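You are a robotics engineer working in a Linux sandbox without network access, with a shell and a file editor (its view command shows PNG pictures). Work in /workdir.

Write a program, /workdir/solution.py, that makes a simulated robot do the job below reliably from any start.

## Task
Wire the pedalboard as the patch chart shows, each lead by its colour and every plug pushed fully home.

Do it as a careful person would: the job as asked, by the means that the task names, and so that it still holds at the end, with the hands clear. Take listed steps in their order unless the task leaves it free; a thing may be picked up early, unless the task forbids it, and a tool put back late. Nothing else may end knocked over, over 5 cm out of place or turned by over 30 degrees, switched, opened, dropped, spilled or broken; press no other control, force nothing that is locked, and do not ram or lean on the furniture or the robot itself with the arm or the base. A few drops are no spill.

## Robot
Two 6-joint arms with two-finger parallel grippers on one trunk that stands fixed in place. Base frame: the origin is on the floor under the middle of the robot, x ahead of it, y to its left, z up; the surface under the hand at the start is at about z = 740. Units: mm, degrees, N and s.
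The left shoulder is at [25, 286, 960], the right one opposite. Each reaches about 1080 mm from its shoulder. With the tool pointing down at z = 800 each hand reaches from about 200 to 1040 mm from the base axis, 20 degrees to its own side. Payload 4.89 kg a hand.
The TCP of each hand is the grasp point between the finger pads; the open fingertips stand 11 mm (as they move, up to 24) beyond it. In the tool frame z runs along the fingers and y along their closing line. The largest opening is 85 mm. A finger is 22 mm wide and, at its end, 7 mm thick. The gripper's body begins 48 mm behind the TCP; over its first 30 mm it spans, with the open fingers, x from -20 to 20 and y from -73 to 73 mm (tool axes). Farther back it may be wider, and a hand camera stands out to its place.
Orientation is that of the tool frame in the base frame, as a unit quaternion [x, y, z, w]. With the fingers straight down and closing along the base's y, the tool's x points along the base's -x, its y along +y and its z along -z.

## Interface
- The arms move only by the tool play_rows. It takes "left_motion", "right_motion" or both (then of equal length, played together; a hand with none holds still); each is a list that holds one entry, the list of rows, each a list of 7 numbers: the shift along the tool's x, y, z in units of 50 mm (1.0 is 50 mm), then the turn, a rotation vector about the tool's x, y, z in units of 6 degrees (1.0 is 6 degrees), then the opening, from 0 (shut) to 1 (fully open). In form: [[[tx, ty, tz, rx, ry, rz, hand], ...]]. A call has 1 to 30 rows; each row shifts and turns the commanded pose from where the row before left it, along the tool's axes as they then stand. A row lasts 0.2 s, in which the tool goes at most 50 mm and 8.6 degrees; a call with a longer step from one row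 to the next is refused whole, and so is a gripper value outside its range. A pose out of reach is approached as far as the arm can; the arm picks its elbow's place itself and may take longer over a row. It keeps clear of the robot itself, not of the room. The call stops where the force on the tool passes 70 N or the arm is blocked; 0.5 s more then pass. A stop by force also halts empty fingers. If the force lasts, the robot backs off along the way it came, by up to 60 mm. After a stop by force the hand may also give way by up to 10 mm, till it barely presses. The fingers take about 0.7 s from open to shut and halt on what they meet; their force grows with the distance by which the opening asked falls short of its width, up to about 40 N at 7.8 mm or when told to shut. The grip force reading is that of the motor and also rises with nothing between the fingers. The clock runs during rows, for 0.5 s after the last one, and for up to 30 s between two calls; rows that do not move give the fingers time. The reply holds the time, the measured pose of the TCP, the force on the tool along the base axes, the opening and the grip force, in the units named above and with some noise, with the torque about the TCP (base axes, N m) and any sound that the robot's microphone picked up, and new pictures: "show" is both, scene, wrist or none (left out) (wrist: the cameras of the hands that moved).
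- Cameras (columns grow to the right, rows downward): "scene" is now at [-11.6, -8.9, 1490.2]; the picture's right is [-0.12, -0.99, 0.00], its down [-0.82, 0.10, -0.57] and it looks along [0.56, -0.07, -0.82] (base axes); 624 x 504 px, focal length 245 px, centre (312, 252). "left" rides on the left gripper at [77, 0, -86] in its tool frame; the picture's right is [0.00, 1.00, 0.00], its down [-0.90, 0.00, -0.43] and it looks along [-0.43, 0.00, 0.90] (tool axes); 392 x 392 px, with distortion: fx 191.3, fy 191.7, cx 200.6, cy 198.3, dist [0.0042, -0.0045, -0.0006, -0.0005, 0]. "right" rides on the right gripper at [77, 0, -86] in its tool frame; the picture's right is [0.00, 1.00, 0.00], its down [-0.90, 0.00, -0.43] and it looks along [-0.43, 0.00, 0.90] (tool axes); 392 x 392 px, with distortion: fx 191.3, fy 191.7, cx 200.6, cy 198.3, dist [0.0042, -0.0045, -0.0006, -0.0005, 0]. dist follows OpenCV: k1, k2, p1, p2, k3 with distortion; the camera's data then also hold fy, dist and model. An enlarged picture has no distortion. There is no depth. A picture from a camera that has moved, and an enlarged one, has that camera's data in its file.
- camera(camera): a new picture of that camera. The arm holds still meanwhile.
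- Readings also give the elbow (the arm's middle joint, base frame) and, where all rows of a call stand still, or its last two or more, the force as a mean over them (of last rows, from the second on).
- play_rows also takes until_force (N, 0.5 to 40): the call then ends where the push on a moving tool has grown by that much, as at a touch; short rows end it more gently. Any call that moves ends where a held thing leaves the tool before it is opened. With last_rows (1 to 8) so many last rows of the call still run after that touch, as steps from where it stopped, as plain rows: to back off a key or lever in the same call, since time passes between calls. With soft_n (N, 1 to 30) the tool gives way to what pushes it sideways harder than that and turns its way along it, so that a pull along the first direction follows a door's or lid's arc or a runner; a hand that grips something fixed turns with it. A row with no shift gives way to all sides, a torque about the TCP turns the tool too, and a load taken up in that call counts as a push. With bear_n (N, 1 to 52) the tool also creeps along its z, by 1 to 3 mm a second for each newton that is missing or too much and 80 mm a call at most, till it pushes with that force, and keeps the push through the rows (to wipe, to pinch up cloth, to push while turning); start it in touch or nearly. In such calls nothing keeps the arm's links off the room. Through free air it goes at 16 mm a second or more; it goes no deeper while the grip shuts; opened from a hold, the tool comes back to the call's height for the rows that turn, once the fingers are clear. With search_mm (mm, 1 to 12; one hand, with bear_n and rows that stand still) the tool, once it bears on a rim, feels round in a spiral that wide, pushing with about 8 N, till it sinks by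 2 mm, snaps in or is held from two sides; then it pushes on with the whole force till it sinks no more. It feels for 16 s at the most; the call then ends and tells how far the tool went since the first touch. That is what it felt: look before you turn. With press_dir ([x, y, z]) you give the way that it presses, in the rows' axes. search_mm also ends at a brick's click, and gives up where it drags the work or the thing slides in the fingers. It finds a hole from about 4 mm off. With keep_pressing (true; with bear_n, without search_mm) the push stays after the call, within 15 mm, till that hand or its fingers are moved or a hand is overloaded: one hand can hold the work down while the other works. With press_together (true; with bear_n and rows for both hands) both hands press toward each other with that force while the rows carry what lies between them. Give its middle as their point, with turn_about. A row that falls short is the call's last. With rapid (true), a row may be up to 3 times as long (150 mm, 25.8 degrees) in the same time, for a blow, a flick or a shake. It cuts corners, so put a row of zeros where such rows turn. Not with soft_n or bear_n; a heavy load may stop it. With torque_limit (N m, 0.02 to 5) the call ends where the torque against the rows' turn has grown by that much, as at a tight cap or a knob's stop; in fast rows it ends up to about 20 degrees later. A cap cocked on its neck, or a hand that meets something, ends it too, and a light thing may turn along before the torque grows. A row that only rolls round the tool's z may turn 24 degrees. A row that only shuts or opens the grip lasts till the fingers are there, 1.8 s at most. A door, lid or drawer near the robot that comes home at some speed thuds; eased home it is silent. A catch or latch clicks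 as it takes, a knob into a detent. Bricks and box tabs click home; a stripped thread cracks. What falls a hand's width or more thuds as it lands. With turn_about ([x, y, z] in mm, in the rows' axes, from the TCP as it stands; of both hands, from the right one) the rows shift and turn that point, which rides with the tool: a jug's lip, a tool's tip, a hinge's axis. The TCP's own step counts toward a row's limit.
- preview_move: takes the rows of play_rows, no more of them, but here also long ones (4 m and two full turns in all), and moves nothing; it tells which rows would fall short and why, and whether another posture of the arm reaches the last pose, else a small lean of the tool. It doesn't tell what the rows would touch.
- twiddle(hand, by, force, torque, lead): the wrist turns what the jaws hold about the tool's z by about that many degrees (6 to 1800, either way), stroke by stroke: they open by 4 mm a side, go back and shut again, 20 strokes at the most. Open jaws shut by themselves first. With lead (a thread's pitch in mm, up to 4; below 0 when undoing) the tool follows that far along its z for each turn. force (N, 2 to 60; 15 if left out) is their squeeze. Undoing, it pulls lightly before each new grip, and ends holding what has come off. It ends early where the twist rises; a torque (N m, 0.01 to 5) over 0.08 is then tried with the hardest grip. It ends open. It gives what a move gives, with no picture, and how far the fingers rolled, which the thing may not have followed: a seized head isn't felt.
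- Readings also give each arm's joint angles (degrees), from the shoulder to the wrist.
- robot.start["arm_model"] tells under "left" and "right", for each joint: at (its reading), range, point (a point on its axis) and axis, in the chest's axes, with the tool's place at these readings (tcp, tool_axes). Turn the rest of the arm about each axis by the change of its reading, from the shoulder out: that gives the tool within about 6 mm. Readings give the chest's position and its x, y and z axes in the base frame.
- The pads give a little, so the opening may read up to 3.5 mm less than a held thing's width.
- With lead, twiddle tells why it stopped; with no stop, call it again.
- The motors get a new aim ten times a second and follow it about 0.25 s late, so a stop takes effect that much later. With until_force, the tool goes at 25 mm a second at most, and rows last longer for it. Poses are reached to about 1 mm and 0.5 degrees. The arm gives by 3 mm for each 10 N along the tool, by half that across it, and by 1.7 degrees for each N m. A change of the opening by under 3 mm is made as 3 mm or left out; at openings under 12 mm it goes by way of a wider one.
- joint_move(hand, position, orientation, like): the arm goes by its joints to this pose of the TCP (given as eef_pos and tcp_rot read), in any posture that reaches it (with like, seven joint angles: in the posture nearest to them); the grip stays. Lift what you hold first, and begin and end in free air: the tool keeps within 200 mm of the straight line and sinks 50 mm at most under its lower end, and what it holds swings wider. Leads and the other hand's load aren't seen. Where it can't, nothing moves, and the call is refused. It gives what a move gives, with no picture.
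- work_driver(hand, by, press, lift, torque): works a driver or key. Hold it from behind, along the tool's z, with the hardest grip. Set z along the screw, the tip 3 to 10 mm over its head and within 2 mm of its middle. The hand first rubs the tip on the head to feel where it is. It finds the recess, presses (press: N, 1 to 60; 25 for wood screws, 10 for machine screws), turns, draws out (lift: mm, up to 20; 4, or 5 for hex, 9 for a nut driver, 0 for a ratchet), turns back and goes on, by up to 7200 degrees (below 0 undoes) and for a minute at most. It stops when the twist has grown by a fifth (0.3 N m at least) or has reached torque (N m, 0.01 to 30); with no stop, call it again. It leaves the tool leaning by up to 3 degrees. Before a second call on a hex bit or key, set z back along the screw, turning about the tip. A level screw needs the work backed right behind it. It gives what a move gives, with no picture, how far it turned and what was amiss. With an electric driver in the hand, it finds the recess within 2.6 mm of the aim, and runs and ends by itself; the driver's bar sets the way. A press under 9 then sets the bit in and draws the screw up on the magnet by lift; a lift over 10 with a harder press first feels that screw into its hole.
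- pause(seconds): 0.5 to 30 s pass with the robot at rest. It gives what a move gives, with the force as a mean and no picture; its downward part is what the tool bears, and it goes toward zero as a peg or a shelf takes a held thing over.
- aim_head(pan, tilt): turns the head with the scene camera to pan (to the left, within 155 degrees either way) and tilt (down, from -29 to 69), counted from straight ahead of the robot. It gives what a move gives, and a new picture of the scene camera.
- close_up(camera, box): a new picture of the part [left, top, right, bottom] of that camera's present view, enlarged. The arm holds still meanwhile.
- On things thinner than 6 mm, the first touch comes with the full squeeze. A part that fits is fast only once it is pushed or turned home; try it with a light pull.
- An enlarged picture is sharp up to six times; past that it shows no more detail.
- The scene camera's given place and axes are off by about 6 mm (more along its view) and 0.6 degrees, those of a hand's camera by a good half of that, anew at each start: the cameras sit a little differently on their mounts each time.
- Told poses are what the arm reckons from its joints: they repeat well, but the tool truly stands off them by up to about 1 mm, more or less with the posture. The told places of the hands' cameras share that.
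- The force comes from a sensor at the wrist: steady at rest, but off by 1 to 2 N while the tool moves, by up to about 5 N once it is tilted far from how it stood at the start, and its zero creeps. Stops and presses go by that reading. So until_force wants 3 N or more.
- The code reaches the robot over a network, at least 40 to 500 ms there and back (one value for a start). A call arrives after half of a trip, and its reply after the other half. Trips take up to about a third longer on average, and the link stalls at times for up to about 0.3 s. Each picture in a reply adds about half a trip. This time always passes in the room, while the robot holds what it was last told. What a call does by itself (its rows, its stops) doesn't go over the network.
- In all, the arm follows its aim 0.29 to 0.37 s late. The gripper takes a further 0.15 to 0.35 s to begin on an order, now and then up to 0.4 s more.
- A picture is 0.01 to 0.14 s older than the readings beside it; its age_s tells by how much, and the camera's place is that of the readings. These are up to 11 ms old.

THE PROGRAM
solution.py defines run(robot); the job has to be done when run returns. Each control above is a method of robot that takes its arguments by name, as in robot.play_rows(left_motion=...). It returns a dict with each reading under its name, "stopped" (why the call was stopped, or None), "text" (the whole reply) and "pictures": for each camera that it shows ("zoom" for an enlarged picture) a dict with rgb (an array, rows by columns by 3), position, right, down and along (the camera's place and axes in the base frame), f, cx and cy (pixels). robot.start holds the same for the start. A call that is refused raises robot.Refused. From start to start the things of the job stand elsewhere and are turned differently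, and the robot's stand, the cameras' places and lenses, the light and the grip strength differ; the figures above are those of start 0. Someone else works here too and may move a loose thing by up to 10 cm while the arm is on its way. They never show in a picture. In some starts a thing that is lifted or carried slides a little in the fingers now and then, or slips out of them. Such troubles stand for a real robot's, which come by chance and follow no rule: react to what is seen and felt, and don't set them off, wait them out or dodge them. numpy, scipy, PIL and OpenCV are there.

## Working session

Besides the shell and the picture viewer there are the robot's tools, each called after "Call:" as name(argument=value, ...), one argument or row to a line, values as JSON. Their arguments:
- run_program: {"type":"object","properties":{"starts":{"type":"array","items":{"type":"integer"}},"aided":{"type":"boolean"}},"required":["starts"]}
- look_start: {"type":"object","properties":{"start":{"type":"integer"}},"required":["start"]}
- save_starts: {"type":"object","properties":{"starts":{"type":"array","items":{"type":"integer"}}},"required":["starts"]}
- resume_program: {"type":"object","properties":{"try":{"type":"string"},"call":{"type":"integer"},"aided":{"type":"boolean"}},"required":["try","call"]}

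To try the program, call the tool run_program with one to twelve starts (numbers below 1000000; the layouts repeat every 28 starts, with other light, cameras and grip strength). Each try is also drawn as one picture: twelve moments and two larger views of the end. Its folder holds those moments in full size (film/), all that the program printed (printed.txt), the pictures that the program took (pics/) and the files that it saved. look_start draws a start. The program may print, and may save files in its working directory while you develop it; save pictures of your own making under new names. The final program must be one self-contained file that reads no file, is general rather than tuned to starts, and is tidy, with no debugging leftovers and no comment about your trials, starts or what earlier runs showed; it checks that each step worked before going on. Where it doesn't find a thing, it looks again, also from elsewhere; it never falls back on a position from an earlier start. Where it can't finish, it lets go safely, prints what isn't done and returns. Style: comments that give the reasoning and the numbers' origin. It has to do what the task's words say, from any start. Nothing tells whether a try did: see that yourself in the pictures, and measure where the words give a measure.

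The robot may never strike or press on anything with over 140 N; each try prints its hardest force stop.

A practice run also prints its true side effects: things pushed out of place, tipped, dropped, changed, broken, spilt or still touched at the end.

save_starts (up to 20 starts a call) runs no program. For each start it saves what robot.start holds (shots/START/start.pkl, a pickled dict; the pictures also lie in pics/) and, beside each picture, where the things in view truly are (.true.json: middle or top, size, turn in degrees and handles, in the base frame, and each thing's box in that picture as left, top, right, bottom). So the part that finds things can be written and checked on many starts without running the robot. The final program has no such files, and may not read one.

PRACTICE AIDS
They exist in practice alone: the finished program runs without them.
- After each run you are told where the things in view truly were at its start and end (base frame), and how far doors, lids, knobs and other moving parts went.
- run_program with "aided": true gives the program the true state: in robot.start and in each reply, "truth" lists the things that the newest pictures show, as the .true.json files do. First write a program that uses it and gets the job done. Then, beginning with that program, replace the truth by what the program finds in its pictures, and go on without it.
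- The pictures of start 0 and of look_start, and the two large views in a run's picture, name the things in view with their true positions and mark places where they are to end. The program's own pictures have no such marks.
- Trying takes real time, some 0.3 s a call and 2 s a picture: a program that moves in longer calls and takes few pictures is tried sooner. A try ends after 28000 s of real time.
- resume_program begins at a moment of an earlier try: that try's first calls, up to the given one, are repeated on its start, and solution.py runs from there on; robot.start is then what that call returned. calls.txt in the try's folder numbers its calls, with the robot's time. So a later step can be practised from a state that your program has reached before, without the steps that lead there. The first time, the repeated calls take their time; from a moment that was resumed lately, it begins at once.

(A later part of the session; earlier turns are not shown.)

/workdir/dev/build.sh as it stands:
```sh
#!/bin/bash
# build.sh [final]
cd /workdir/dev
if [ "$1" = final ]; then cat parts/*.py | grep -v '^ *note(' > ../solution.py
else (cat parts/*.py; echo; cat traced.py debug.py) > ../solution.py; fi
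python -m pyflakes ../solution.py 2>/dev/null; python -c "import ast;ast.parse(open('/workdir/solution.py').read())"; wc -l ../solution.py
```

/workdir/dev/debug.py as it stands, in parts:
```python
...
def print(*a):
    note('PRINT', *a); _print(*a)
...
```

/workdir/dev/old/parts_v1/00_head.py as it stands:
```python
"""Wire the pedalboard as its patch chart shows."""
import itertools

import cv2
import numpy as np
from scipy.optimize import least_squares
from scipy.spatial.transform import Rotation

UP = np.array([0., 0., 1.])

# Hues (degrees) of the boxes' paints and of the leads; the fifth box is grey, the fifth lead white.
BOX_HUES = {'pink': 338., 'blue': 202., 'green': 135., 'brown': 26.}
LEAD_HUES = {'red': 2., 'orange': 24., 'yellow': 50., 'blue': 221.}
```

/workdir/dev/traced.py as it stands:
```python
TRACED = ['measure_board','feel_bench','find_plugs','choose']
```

View /workdir/dev/t2.png

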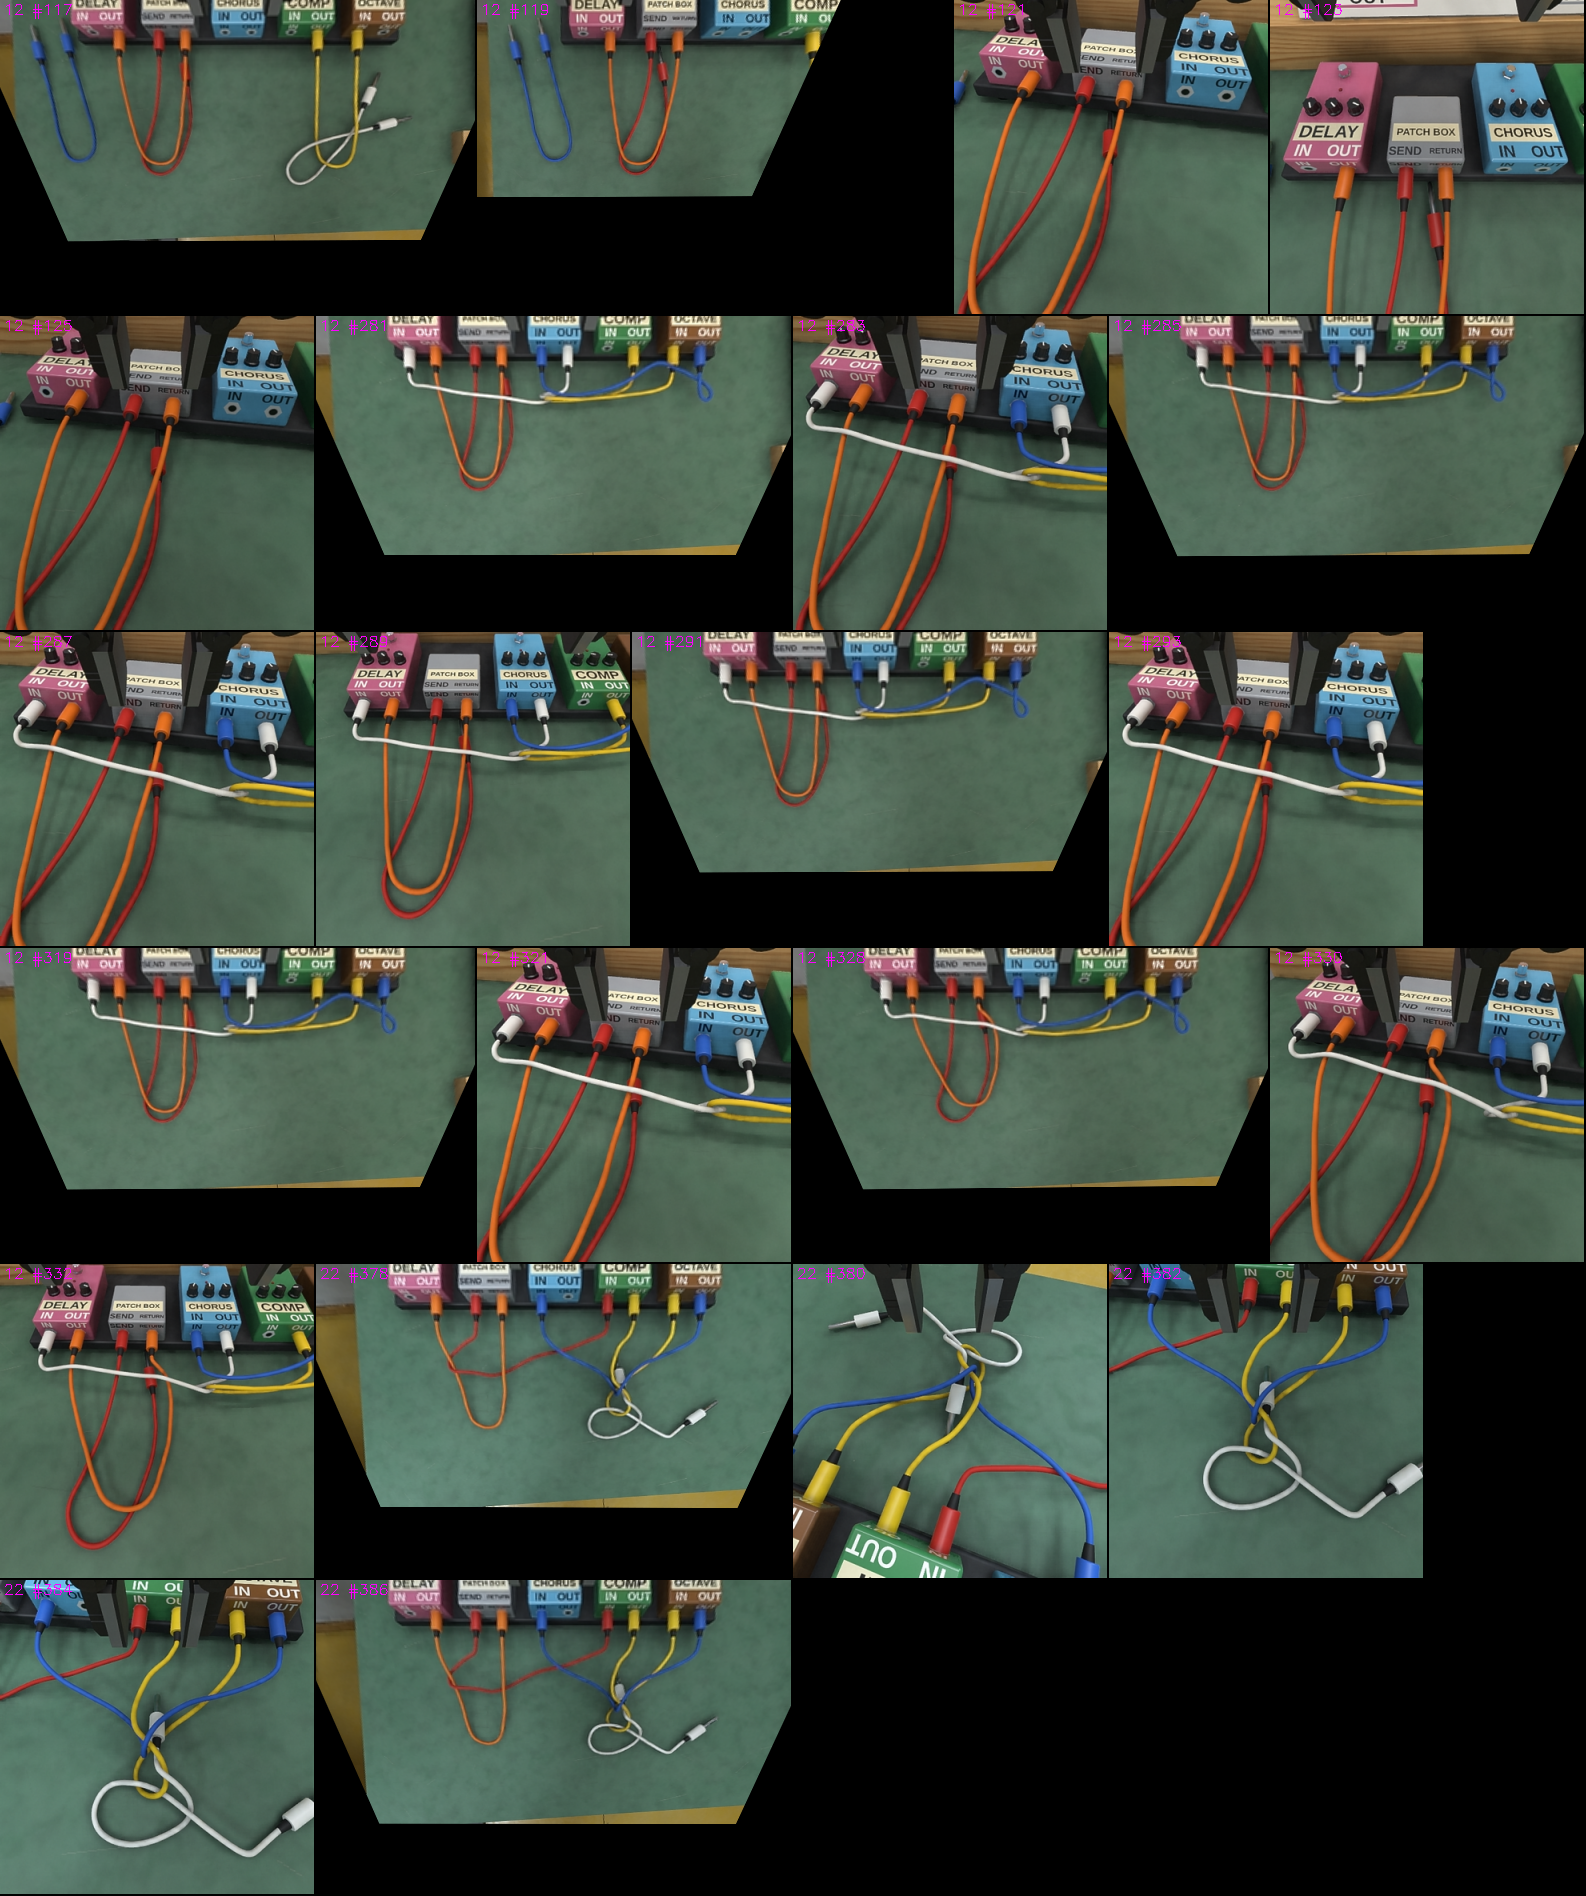

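View /workdir/dev/t.png

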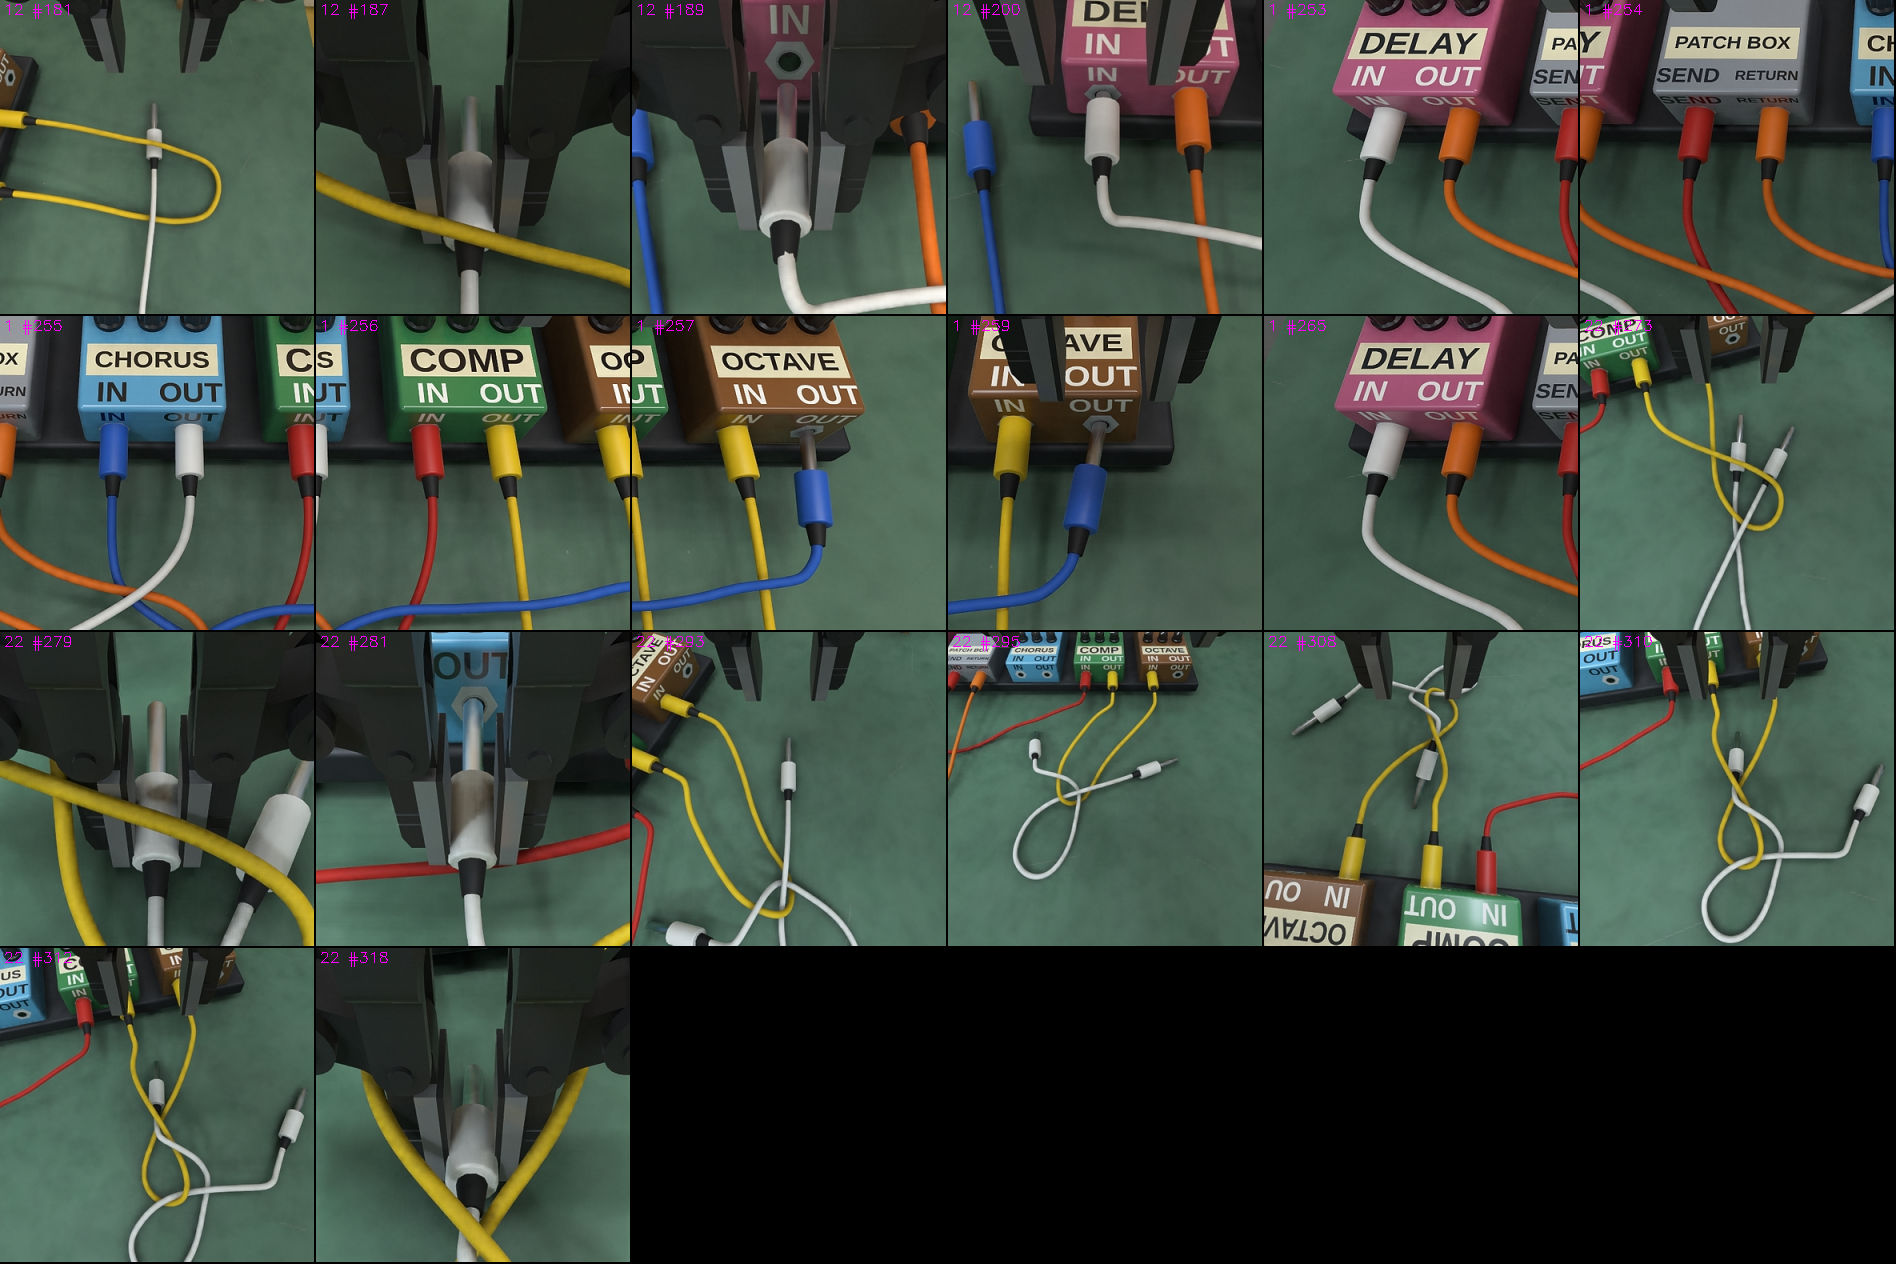

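```bash
cd /workdir/dev; grep -E "line_up|push" runs/011_start3/log.txt | tail -7 | cut -c1-170; echo; grep -E "push:" runs/011_start15/log.txt | cut -c1-120 | awk 'NR%4==1||NR%4==3' | cut -c8-12,40-120 | paste - - | head -12
cat > /workdir/solution.py <<'EOF'
import numpy as np
from scipy.spatial.transform import Rotation
def run(robot):
    r = robot.start
    p0 = np.array(r['right_eef_pos']); R = Rotation.from_quat(r['right_tcp_rot']).as_matrix()
    left = R[:, 1] * [1, 1, 0]; inward = np.cross(left, [0, 0, 1]); B = np.column_stack([inward, left, [0, 0, 1]])
    f0 = np.array(r['right_wrist_force']); m0 = np.array(r['right_moment'])
    out = []
    def play(d, **k):
        r = robot.play_rows(right_motion=[[list(R.T @ inward * d / 50) + [0, 0, 0, 0]]], **k)
        out.append('%.1f:%.0f%s' % ((np.array(r['right_eef_pos']) - p0) @ inward - 4, -(np.array(r['right_wrist_force']) - f0) @ inward, 'S' if 'snap' in r['text'] else ''))
    play(12)
    for _ in range(24): play(1.5)
    print(' '.join(out))
EOF
```

```text
 531.0 #203     go:131<line_up:1122<plug_in:1167 [209.2 -49.2  20.3] F [0.4 0.3 0.4] gap 14.1
 534.4 #204     go:131<shift:145<push:1131 [209.4 -37.6  20.3] F [-0.3 -2.3  2.4] gap 14.1
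 534.4 #204 push 9.0 True snapped False depth 8.1 force 2.3
 535.7 #205     go:131<shift:145<push:1134 [209.3 -37.7  20.4] F [ 0.4 -0.6  0.8] gap 14.1
 540.0 #206     go:131<shift:145<push:1131 [209.3 -16.8  20.8] F [ -3.7 -15.5   4.3] gap 14.1 heard: snap
 540.0 #206 push 33.5 True snapped True depth 28.7 force 15.5
 541.6 #207     go:131<shift:145<push:1134 [209.2 -17.   20.5] F [ 0.4 -0.9  2.1] gap 14.1

#37  31 [169.6 -35.   19. ] F [-0.2 -1.3 -0.2] gap 13.9	#39  31 [170.2 -14.1  18.9] F [ -0.7 -15.4   2.3] gap 13.9 heard: snap
#55  31 [113.  -34.2  18. ] F [ 1.3 -1.5  0.5] gap 13.9	#57  31 [113.  -14.1  18.2] F [  0.8 -12.6   2.9] gap 13.9 heard: snap
#73  31 [ 75.  -33.6  18.4] F [-0.1 -0.1 -0.1] gap 13.9	#75  31 [ 75.1 -13.6  18.6] F [ -2.9 -12.6   1.5] gap 13.9 heard: snap
#91  31 [-115.3  -34.3   18.5] F [-0.5 -2.2  0.4] gap 13.7	#93  31 [-115.   -13.8   19.1] F [ -2.8 -13.8   1.9] gap 13.7 heard: snap
#109 131 [-171.8  -34.6   18.1] F [-0.6 -1.6  0.1] gap 13.9	#111 131 [-171.8  -14.    18.7] F [ -0.5 -16.8   3. ] gap 13.9 heard: snap
#128 131 [-76.7 -39.8  20.7] F [-1.7 -2.1  0.4] gap 13.7	#130 131 [-76.7 -19.7  20.5] F [ -1.8 -19.3   3.1] gap 13.7 heard: snap
#146 131 [-20.3 -32.8  18.7] F [-0.2 -1.5  0.3] gap 13.7	#148 131 [-20.2 -12.4  19.1] F [ -1.6 -19.    3.2] gap 13.7 heard: snap
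#164 131 [207.7 -34.4  19. ] F [ 1.2 -2.2  0.9] gap 13.7	#166 131 [207.7 -14.3  19.4] F [  1.2 -15.8   2.4] gap 13.7 heard: snap
#182 131 [ 18.1 -40.5  20.5] F [-0.3 -4.5  0.9] gap 13.9	#184 131 [ 18.1 -21.8  20.5] F [ -1.7 -23.1   5.2] gap 13.9 heard: snap
#219 131 [-209.8  -32.5   18.8] F [-1.2 -1.7 -0.9] gap 13.7	#221 131 [-210.1  -11.6   19.1] F [ -1.6 -14.4   1.6] gap 13.7 heard: snap
```

Call:
resume_program(
  try="011_start3",
  call=203,
)

```text
start 3: the program ran to its end; ended at 565 s after 25 calls; force stops 0; side effects: pb blue lead a is still touched; picture: runs/012_start3/film.png
truly, at the start (base frame, mm): red patch lead middle [538.0, -102.0, 743.0]; red patch plug middle [631.0, -23.0, 747.0], turned -61.0 degrees; red patch plug middle [654.0, -65.0, 747.0], turned -61.0 degrees; yellow patch lead middle [758.0, -263.0, 743.0]; yellow patch plug middle [791.0, -146.0, 747.0], turned -27.0 degrees; yellow patch plug middle [834.0, -168.0, 747.0], turned -27.0 degrees; blue patch lead middle [519.0, -17.0, 743.0]; blue patch plug middle [600.0, 74.0, 747.0], turned -53.0 degrees; blue patch plug middle [629.0, 35.0, 747.0], turned -53.0 degrees; white patch lead middle [807.0, -381.0, 743.0]; white patch plug middle [829.0, -261.0, 747.0], turned -22.0 degrees; white patch plug middle [873.0, -279.0, 747.0], turned -22.0 degrees; orange patch lead middle [621.0, -170.0, 743.0]; orange patch plug middle [702.0, -79.0, 747.0], turned -53.0 degrees; orange patch plug middle [731.0, -118.0, 747.0], turned -53.0 degrees; pedalboard middle [858.0, -8.0, 780.0], turned -45.0 degrees
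truly, at the end (base frame, mm): red patch lead middle [722.0, -120.0, 760.0]; red patch plug middle [728.0, 20.0, 784.0], turned -43.0 degrees; red patch plug middle [866.0, -110.0, 784.0], turned -43.0 degrees; yellow patch lead middle [814.0, -185.0, 784.0]; yellow patch plug middle [894.0, -136.0, 784.0], turned -44.0 degrees; yellow patch plug middle [935.0, -175.0, 784.0], turned -44.0 degrees; blue patch lead middle [808.0, -185.0, 787.0]; blue patch plug middle [963.0, -201.0, 784.0], turned -44.0 degrees; blue patch plug middle [797.0, -45.0, 784.0], turned -43.0 degrees; white patch lead middle [697.0, -72.0, 783.0]; white patch plug middle [825.0, -71.0, 784.0], turned -43.0 degrees; white patch plug middle [659.0, 85.0, 784.0], turned -43.0 degrees; orange patch lead middle [638.0, -52.0, 762.0]; orange patch plug middle [686.0, 59.0, 784.0], turned -43.0 degrees; orange patch plug middle [755.0, -6.0, 784.0], turned -43.0 degrees; pedalboard middle [862.0, -3.0, 780.0], turned -43.0 degrees
7.7:2 8.4:3 9.4:5 10.6:4 12.7:4 14.3:3 15.2:5 16.0:7 17.1:11 17.8:14 20.4:9 22.0:9 23.1:10 24.8:10 26.4:10 28.2:9S 28.8:13 29.5:16 31.0:16 33.1:14 33.8:16 35.7:15 37.0:16 38.4:15 40.0:15
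```

```bash
cd /workdir/dev; grep -E "search" runs/011_start22/log.txt runs/011_start12/log.txt | cut -c1-150 | head -20
cat > /workdir/solution.py <<'EOF'
import numpy as np
from scipy.spatial.transform import Rotation
def run(robot):
    r = robot.start
    p0 = np.array(r['right_eef_pos']); R0 = Rotation.from_quat(r['right_tcp_rot']).as_matrix()
    left = R0[:, 1] * [1, 1, 0]; inward = np.cross(left, [0, 0, 1]); B = np.column_stack([inward, left, [0, 0, 1]])
    st = {'r': r}
    np.set_printoptions(suppress=True, precision=2)
    def play(d, n, **k):
        R = Rotation.from_quat(st['r']['right_tcp_rot']).as_matrix()
        r = st['r'] = robot.play_rows(right_motion=[[list(R.T @ inward * d / 50) + [0, 0, 0, 0]] * n], **k)
        R = Rotation.from_quat(r['right_tcp_rot']).as_matrix()
        print(((np.array(r['right_eef_pos']) - p0) @ B).round(1), (Rotation.from_matrix(R @ R0.T).as_rotvec(degrees=True) @ B).round(1), (np.array(r['right_wrist_force']) @ B).round(1), (np.array(r['right_moment']) @ B).round(2), 'snap' in r['text'], (r['stopped'] or '')[:60])
    play(0, 2)
    play(1, 3)
    play(0, 8, soft_n=1)
    play(1, 5, soft_n=1.5)
    play(1, 5, soft_n=1.5)
    play(0, 8, soft_n=1)
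    play(1, 5, soft_n=1.5)
    play(1, 7, soft_n=1.5)
EOF
```

```text
runs/011_start22/log.txt: 110.9 #58     search:154<plug_in:1170<step:1279 [114.3 -35.6  21.7] F [ 0.3 -1.3 -0.7] gap 13.6 stopped in row 3 (right hand
runs/011_start22/log.txt: 110.9 #58 search 8.7 stopped in row 3 (right hand): it sank and bears again, or is held from two sides; the commanded pose i
runs/011_start22/log.txt: 159.4 #79     search:154<plug_in:1170<step:1279 [114.2 -35.7  21.1] F [-0.  -0.6 -0.5] gap 13.6 stopped in row 3 (right hand
runs/011_start22/log.txt: 159.4 #79 search 8.6 stopped in row 3 (right hand): it sank and bears again, or is held from two sides; the commanded pose i
runs/011_start22/log.txt: 315.6 #154     search:154<plug_in:1170<step:1279 [-113.3  -35.6   20.9] F [-0.9 -1.4 -0.8] gap 13.6 stopped in row 3 (right 
runs/011_start22/log.txt: 315.6 #154 search 8.4 stopped in row 3 (right hand): it sank and bears again, or is held from two sides; the commanded pose 
runs/011_start22/log.txt: 363.0 #175     search:154<plug_in:1170<step:1279 [-113.9  -36.    21.7] F [-0.3 -0.6 -0.9] gap 13.6 stopped in row 3 (right 
runs/011_start22/log.txt: 363.0 #175 search 8.8 stopped in row 3 (right hand): it sank and bears again, or is held from two sides; the commanded pose 
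runs/011_start22/log.txt: 596.2 #284     search:154<plug_in:1170<step:1279 [ 19.5 -36.9  10.8] F [-0.1 -1.  -0.9] gap 13.6 stopped in row 3 (right han
runs/011_start22/log.txt: 596.2 #284 search 4.7 stopped in row 3 (right hand): it sank and bears again, or is held from two sides; the commanded pose 
runs/011_start12/log.txt: 393.9 #192     search:154<plug_in:1170<step:1279 [-207.7  -30.7   19.6] F [ 0.4 -2.2  0.6] gap 13.4 stopped in row 3 (right 
runs/011_start12/log.txt: 393.9 #192 search 12.4 stopped in row 3 (right hand): it sank and bears again, or is held from two sides; the commanded pose
runs/011_start12/log.txt: 586.3 #275     search:154<plug_in:1170<step:1279 [209.8 -23.7  19.1] F [-1.  -1.8 -0.6] gap 13.4 stopped in row 3 (right han
runs/011_start12/log.txt: 586.3 #275 search 18.8 stopped in row 3 (right hand): it sank and bears again, or is held from two sides; the commanded pose
```

Call:
resume_program(
  try="011_start22",
  call=58,
)

```text
start 22: the program ran to its end; ended at 126 s after 8 calls; force stops 0; side effects: pb yellow lead a is still touched; picture: runs/013_start22/film.png
truly, at the start (base frame, mm): red patch lead middle [594.0, -167.0, 747.0]; red patch plug middle [636.0, -56.0, 747.0], turned 164.0 degrees; red patch plug middle [675.0, -85.0, 748.0], turned 129.0 degrees; yellow patch lead middle [733.0, -350.0, 749.0]; yellow patch plug middle [772.0, -239.0, 747.0], turned 164.0 degrees; yellow patch plug middle [795.0, -252.0, 748.0], turned 140.0 degrees; blue patch lead middle [499.0, -123.0, 743.0]; blue patch plug middle [517.0, -3.0, 747.0], turned -20.0 degrees; blue patch plug middle [551.0, -16.0, 747.0], turned -15.0 degrees; white patch lead middle [722.0, -329.0, 746.0]; white patch plug middle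 [827.0, -287.0, 749.0], turned 121.0 degrees; white patch plug middle [841.0, -311.0, 747.0], turned 95.0 degrees; orange patch lead middle [608.0, -222.0, 743.0]; orange patch plug middle [677.0, -123.0, 747.0], turned -47.0 degrees; orange patch plug middle [710.0, -158.0, 747.0], turned -47.0 degrees; pedalboard middle [822.0, -30.0, 780.0], turned -47.0 degrees
truly, at the end (base frame, mm): red patch lead middle [594.0, -167.0, 747.0]; red patch plug middle [636.0, -56.0, 747.0], turned 164.0 degrees; red patch plug middle [675.0, -85.0, 748.0], turned 129.0 degrees; yellow patch lead middle [806.0, -269.0, 776.0]; yellow patch plug middle [846.0, -169.0, 787.0], turned 135.0 degrees; yellow patch plug middle [902.0, -195.0, 784.0], turned 136.0 degrees; blue patch lead middle [499.0, -123.0, 743.0]; blue patch plug middle [517.0, -3.0, 747.0], turned -20.0 degrees; blue patch plug middle [551.0, -16.0, 747.0], turned -15.0 degrees; white patch lead middle [721.0, -321.0, 746.0]; white patch plug middle [831.0, -284.0, 749.0], turned 111.0 degrees; white patch plug middle [839.0, -309.0, 747.0], turned 89.0 degrees; orange patch lead middle [608.0, -222.0, 743.0]; orange patch plug middle [677.0, -123.0, 747.0], turned -47.0 degrees; orange patch plug middle [710.0, -158.0, 747.0], turned -47.0 degrees; pedalboard middle [832.0, -22.0, 780.0], turned -44.0 degrees
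[-0.1 -0.1  0. ] [ 0.1 -0.1 -0. ] [ 0.4  0.1 -0.8] [-0.01 -0.    0.01] False 
[ 0.1 -0.1  0.2] [-0.   0.3 -0. ] [-8.8  0.5  0.9] [0.   0.06 0.02] False 
[0.1 0.  0.2] [-0.   0.3 -0. ] [-8.6  0.7  1.2] [-0.03  0.1   0.04] False 
[ 0.9 -0.   0.5] [ 0.2  1.  -0. ] [-25.6   1.6   3.6] [-0.01  0.33  0.09] False 
[ 5.8 -1.  -1.5] [ 0.1  1.2 -0.2] [-22.9   0.4   1.6] [-0.04  0.41  0.04] False 
[ 5.8 -0.9 -1.5] [-0.   1.2 -0.1] [-22.4   0.1   1. ] [-0.02  0.42  0.03] False 
[11.9 -2.1 -1.6] [-0.   0.9 -0.3] [-16.9  -2.2  -0.4] [0.02 0.27 0.02] False 
[19.8 -3.  -2. ] [-0.5  1.2 -0.3] [-17.   -2.7  -0.5] [-0.1   0.29  0.05] False
```

```bash
cd /workdir/dev && ./build.sh && wc -l parts/*.py *.py && cat parts/00_head.py parts/10_arm.py
```

```text
1366 ../solution.py
    14 parts/00_head.py
   226 parts/10_arm.py
   181 parts/20_board.py
    64 parts/30_chart.py
   144 parts/40_leads.py
    38 parts/45_close.py
    98 parts/50_grasp.py
   545 parts/60_job.py
    39 collect.py
    24 cols.py
    24 cols2.py
    54 debug.py
    31 geo.py
    22 geo2.py
    18 geo3.py
    15 hand.py
    43 lib0.py
     8 load.py
    22 overview.py
    29 reach.py
    23 res.py
     3 sub.py
     8 t.py
    20 t_board.py
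     6 t_chart.py
    10 t_chart2.py
    17 t_clut.py
    16 t_hand.py
    13 t_like.py
     9 t_ortho.py
    39 t_p2.py
    13 t_pitch.py
    28 t_plugs.py
     9 tile.py
     1 traced.py
    27 view.py
  1881 total
"""Wire the pedalboard as its patch chart shows."""
import itertools
import re

import cv2
import numpy as np
from scipy.optimize import least_squares
from scipy.spatial.transform import Rotation

UP = np.array([0., 0., 1.])

# Hues (degrees) of the boxes' paints and of the leads; the fifth box is grey, the fifth lead white.
BOX_HUES = {'pink': 338., 'blue': 202., 'green': 135., 'brown': 26.}
LEAD_HUES = {'red': 2., 'orange': 24., 'yellow': 50., 'blue': 221.}


# ---------------------------------------------------------------- geometry

def along(heading):
    """Level unit vector with this heading (degrees from the base's x)."""
    return np.array([np.cos(np.radians(heading)), np.sin(np.radians(heading)), 0.])


def heading_of(vector):
    return float(np.degrees(np.arctan2(vector[1], vector[0])))


def wrap(angle):
    return (angle + 180.) % 360. - 180.


def tool_axes(heading, lean):
    """Fingers down and closing across the heading, the camera trailing behind; with a lean
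    the wrist tips back, so that the fingers point forward and down."""
    turn = Rotation.from_euler('ZY', [heading, -lean], degrees=True)
    return turn.as_matrix() @ np.diag([-1., 1., -1.])


# ---------------------------------------------------------------- arm

class Arm:
    """One arm, moved in straight lines between poses (TCP, heading, lean)."""

    # From robot.start["arm_model"]: the arm's plane passes 135 mm from its base axis, the last
    # two joints cross 242 mm behind the TCP and 100 mm from the one before, and the two long
    # links make 817 mm. 800 keeps the elbow bent by 23 degrees; the wrist rolls 175 either way.
    SIDE_STEP, HAND, WRIST, STRETCH, ROLL = 135., 242., 100., 800., 166.

    def __init__(self, robot, side):
        self.robot, self.side = robot, side
        self.reply = robot.start
        self.base = np.add(robot.start['chest position'], robot.start['arm_model'][side]['point'][0])
        self.heading = 0.
        self.opening = self.gap
        self.snapped = False
        self.take_measured()

    def reading(self, name):
        return np.array(self.reply[f'{self.side}_{name}'], float)

    @property
    def tcp(self):
        return self.reading('eef_pos')

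    @property
    def axes(self):
        return Rotation.from_quat(self.reading('tcp_rot')).as_matrix()

    @property
    def gap(self):
        return float(self.reading('finger_gap'))

    @property
    def force(self):
        return self.reading('wrist_force')

    def take_measured(self):
        """Rows add to the commanded pose, which isn't told; after a stop it is the measured one."""
        self.aim, self.aim_axes = self.tcp, self.axes
        self.heading += wrap(heading_of(self.axes[:, 1]) - 90. - self.heading)
        self.lean = float(np.degrees(np.arctan2(self.axes[:, 2] @ along(self.heading), -self.axes[2, 2])))

    def posture(self, tcp, heading, lean):
        """How far the two long links must stretch, and the heading of the arm's plane."""
        pointing = tool_axes(heading, lean)[:, 2]
        wrist = tcp - self.HAND * pointing - self.base
        outward = 1. if self.side == 'left' else -1.
        plane = heading_of(wrist) + outward * np.degrees(np.arcsin(self.SIDE_STEP / np.hypot(*wrist[:2])))
        normal = along(plane + 90.)
        link = np.cross(pointing, normal)
        wrist = wrist - self.WRIST * link / np.linalg.norm(link)
        return np.linalg.norm(wrist - normal * (wrist @ normal)), plane

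    def reaches(self, tcp, heading, lean):
        stretch, plane = self.posture(tcp, heading, lean)
        return stretch < self.STRETCH and abs(wrap(heading - plane)) < self.ROLL

    def rows_through(self, poses, speed, opening):
        rows, shift, turn = [], self.aim, self.aim_axes
        last = self.aim, self.heading, self.lean
        for tcp, heading, lean in poses:
            # The heading is counted from the arm's plane, so the wrist never rolls through its stop.
            plane = self.posture(tcp, heading, lean)[1]
            goal = np.array(tcp, float), plane + wrap(heading - plane), lean
            # A row lasts 0.2 s and may turn 8.6 degrees.
            count = int(np.ceil(max(np.linalg.norm(goal[0] - last[0]) / (0.2 * speed),
                                    np.hypot(goal[1] - last[1], goal[2] - last[2]) / 7.5, 1.)))
            for part in np.arange(1, count + 1) / count:
                place, *angles = (a + part * (b - a) for a, b in zip(last, goal))
                axes = tool_axes(*angles)
                roll = Rotation.from_matrix(turn.T @ axes).as_rotvec(degrees=True)
                row = np.r_[turn.T @ (place - shift) / 50., roll / 6., opening / 85.]
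                rows.append((row.tolist(), place, axes, angles))
                shift, turn = place, axes
            last = goal
        return rows

    def play(self, rows, **options):
        self.reply = self.robot.play_rows(**{f'{self.side}_motion': [rows]}, **options)
        self.snapped |= bool(re.search('heard:.*snap', self.reply['text']))

    def go(self, *poses, speed=200., opening=None, guard=None):
        """Move through the poses; False if a force (guard, N) or anything else stopped the move."""
        if opening is not None:
            self.opening = opening
        options = {} if guard is None else {'until_force': guard}
        rows = self.rows_through(poses, speed, min(self.opening, 85.))
        before = self.force
        for first in range(0, len(rows), 30):
            batch = rows[first:first + 30]
            self.play([row[0] for row in batch], **options)
            _, self.aim, self.aim_axes, (self.heading, self.lean) = batch[-1]
            if self.reply['stopped']:
                self.take_measured()
                return False
        # In free air the tool stands at its commanded pose but for the joints' steps of about
        # 1 mm. Leaning half on the reading keeps the book-keeping from drifting.
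        if np.linalg.norm(self.force - before) < 2.5:
            self.aim = (self.aim + self.tcp) / 2.
            off = Rotation.from_matrix(self.aim_axes.T @ self.axes).as_rotvec()
            self.aim_axes = self.aim_axes @ Rotation.from_rotvec(off / 2.).as_matrix()
        return True

    def shift(self, by, **options):
        return self.go((self.aim + by, self.heading, self.lean), **options)

    def grip(self, opening):
        """A single row that only moves the fingers lasts till they are there."""
        self.opening = opening
        self.play([[0., 0., 0., 0., 0., 0., opening / 85.]])

    def search(self, direction):
        """Feel round for a hole, pressing this way."""
        self.play([[0., 0., 0., 0., 0., 0., self.opening / 85.]] * 3, bear_n=14., search_mm=7.,
                  press_dir=(self.aim_axes.T @ direction).tolist())
        self.take_measured()


# ---------------------------------------------------------------- cameras

class View:
    """An enlarged picture (these have no distortion) and the pinhole camera that took it."""

    def __init__(self, picture, mount=np.zeros(6)):
        self.rgb = picture['rgb'].astype(np.float32) / 255.
        self.f, self.middle = picture['f'], np.array([picture['cx'], picture['cy']])
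        self.told = (np.array(picture['position']),
                     np.column_stack([picture['right'], picture['down'], picture['along']]))
        self.remount(mount)

    def remount(self, mount):
        """Correct the told pose by a shift (mm) and a turn (degrees) in the camera's axes."""
        place, axes = self.told
        self.place = place + axes @ mount[:3]
        self.axes = axes @ Rotation.from_rotvec(mount[3:], degrees=True).as_matrix()

    def project(self, points):
        seen = (points - self.place) @ self.axes
        return self.middle + self.f * seen[..., :2] / np.maximum(seen[..., 2:], 1e-3)

    def on_plane(self, pixels, point, normal):
        flat = (np.asarray(pixels, float) - self.middle) / self.f
        rays = np.concatenate([flat, np.ones_like(flat[..., :1])], axis=-1) @ self.axes.T
        return self.place + rays * ((point - self.place) @ normal / (rays @ normal))[..., None]

    def sample(self, points, image=None):
        """The picture (or a map made from it) at a grid of points in space; 0 outside."""
        pixels = self.project(points).astype(np.float32)
        return cv2.remap(self.rgb if image is None else image, pixels, None, cv2.INTER_LINEAR)


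class Camera:
    """Takes enlarged pictures of places in the room."""

    def __init__(self, robot, name):
        self.robot, self.name = robot, name
        self.mount = np.zeros(6)
        self.whole = View(robot.start['pictures'][name])

    def picture(self, pixel, zoom):
        size = np.array(self.whole.rgb.shape[1::-1])
        span = np.round(size / zoom)
        corner = np.clip(np.round(pixel - span / 2.), 0, size - span)
        reply = self.robot.close_up(camera=self.name, box=[int(k) for k in (*corner, *(corner + span))])
        return View(reply['pictures']['zoom'], self.mount)

    def look(self, point, zoom):
        return self.picture(self.whole.project(point), zoom)


class HandCamera(Camera):
    def __init__(self, robot, arm):
        super().__init__(robot, arm.side)
        self.arm = arm
        self.offset = arm.axes.T @ (self.whole.place - arm.tcp)
        self.turn = arm.axes.T @ self.whole.axes

    def look(self, point, zoom):
        self.whole.told = self.arm.tcp + self.arm.axes @ self.offset, self.arm.axes @ self.turn
        self.whole.remount(self.mount)
        return super().look(point, zoom)

    def pose_at(self, place, heading, lean):
        """The tool pose that puts the camera at this place."""
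        return place - tool_axes(heading, lean) @ self.offset, heading, lean


def grid(origin, across, down, columns, rows):
    """Points of a plane, laid out like the pixels of a picture."""
    return origin + np.asarray(columns)[None, :, None] * across + np.asarray(rows)[:, None, None] * down


def hsv_of(rgb):
    return np.moveaxis(cv2.cvtColor(np.ascontiguousarray(rgb, np.float32), cv2.COLOR_RGB2HSV), -1, 0)


def blobs(mask, least):
    """The pixels (column, row) of each connected patch of at least that area."""
    count, labels, stats, _ = cv2.connectedComponentsWithStats(mask.astype(np.uint8))
    return [np.argwhere(labels == k)[:, ::-1] for k in range(1, count) if stats[k, cv2.CC_STAT_AREA] >= least]
```

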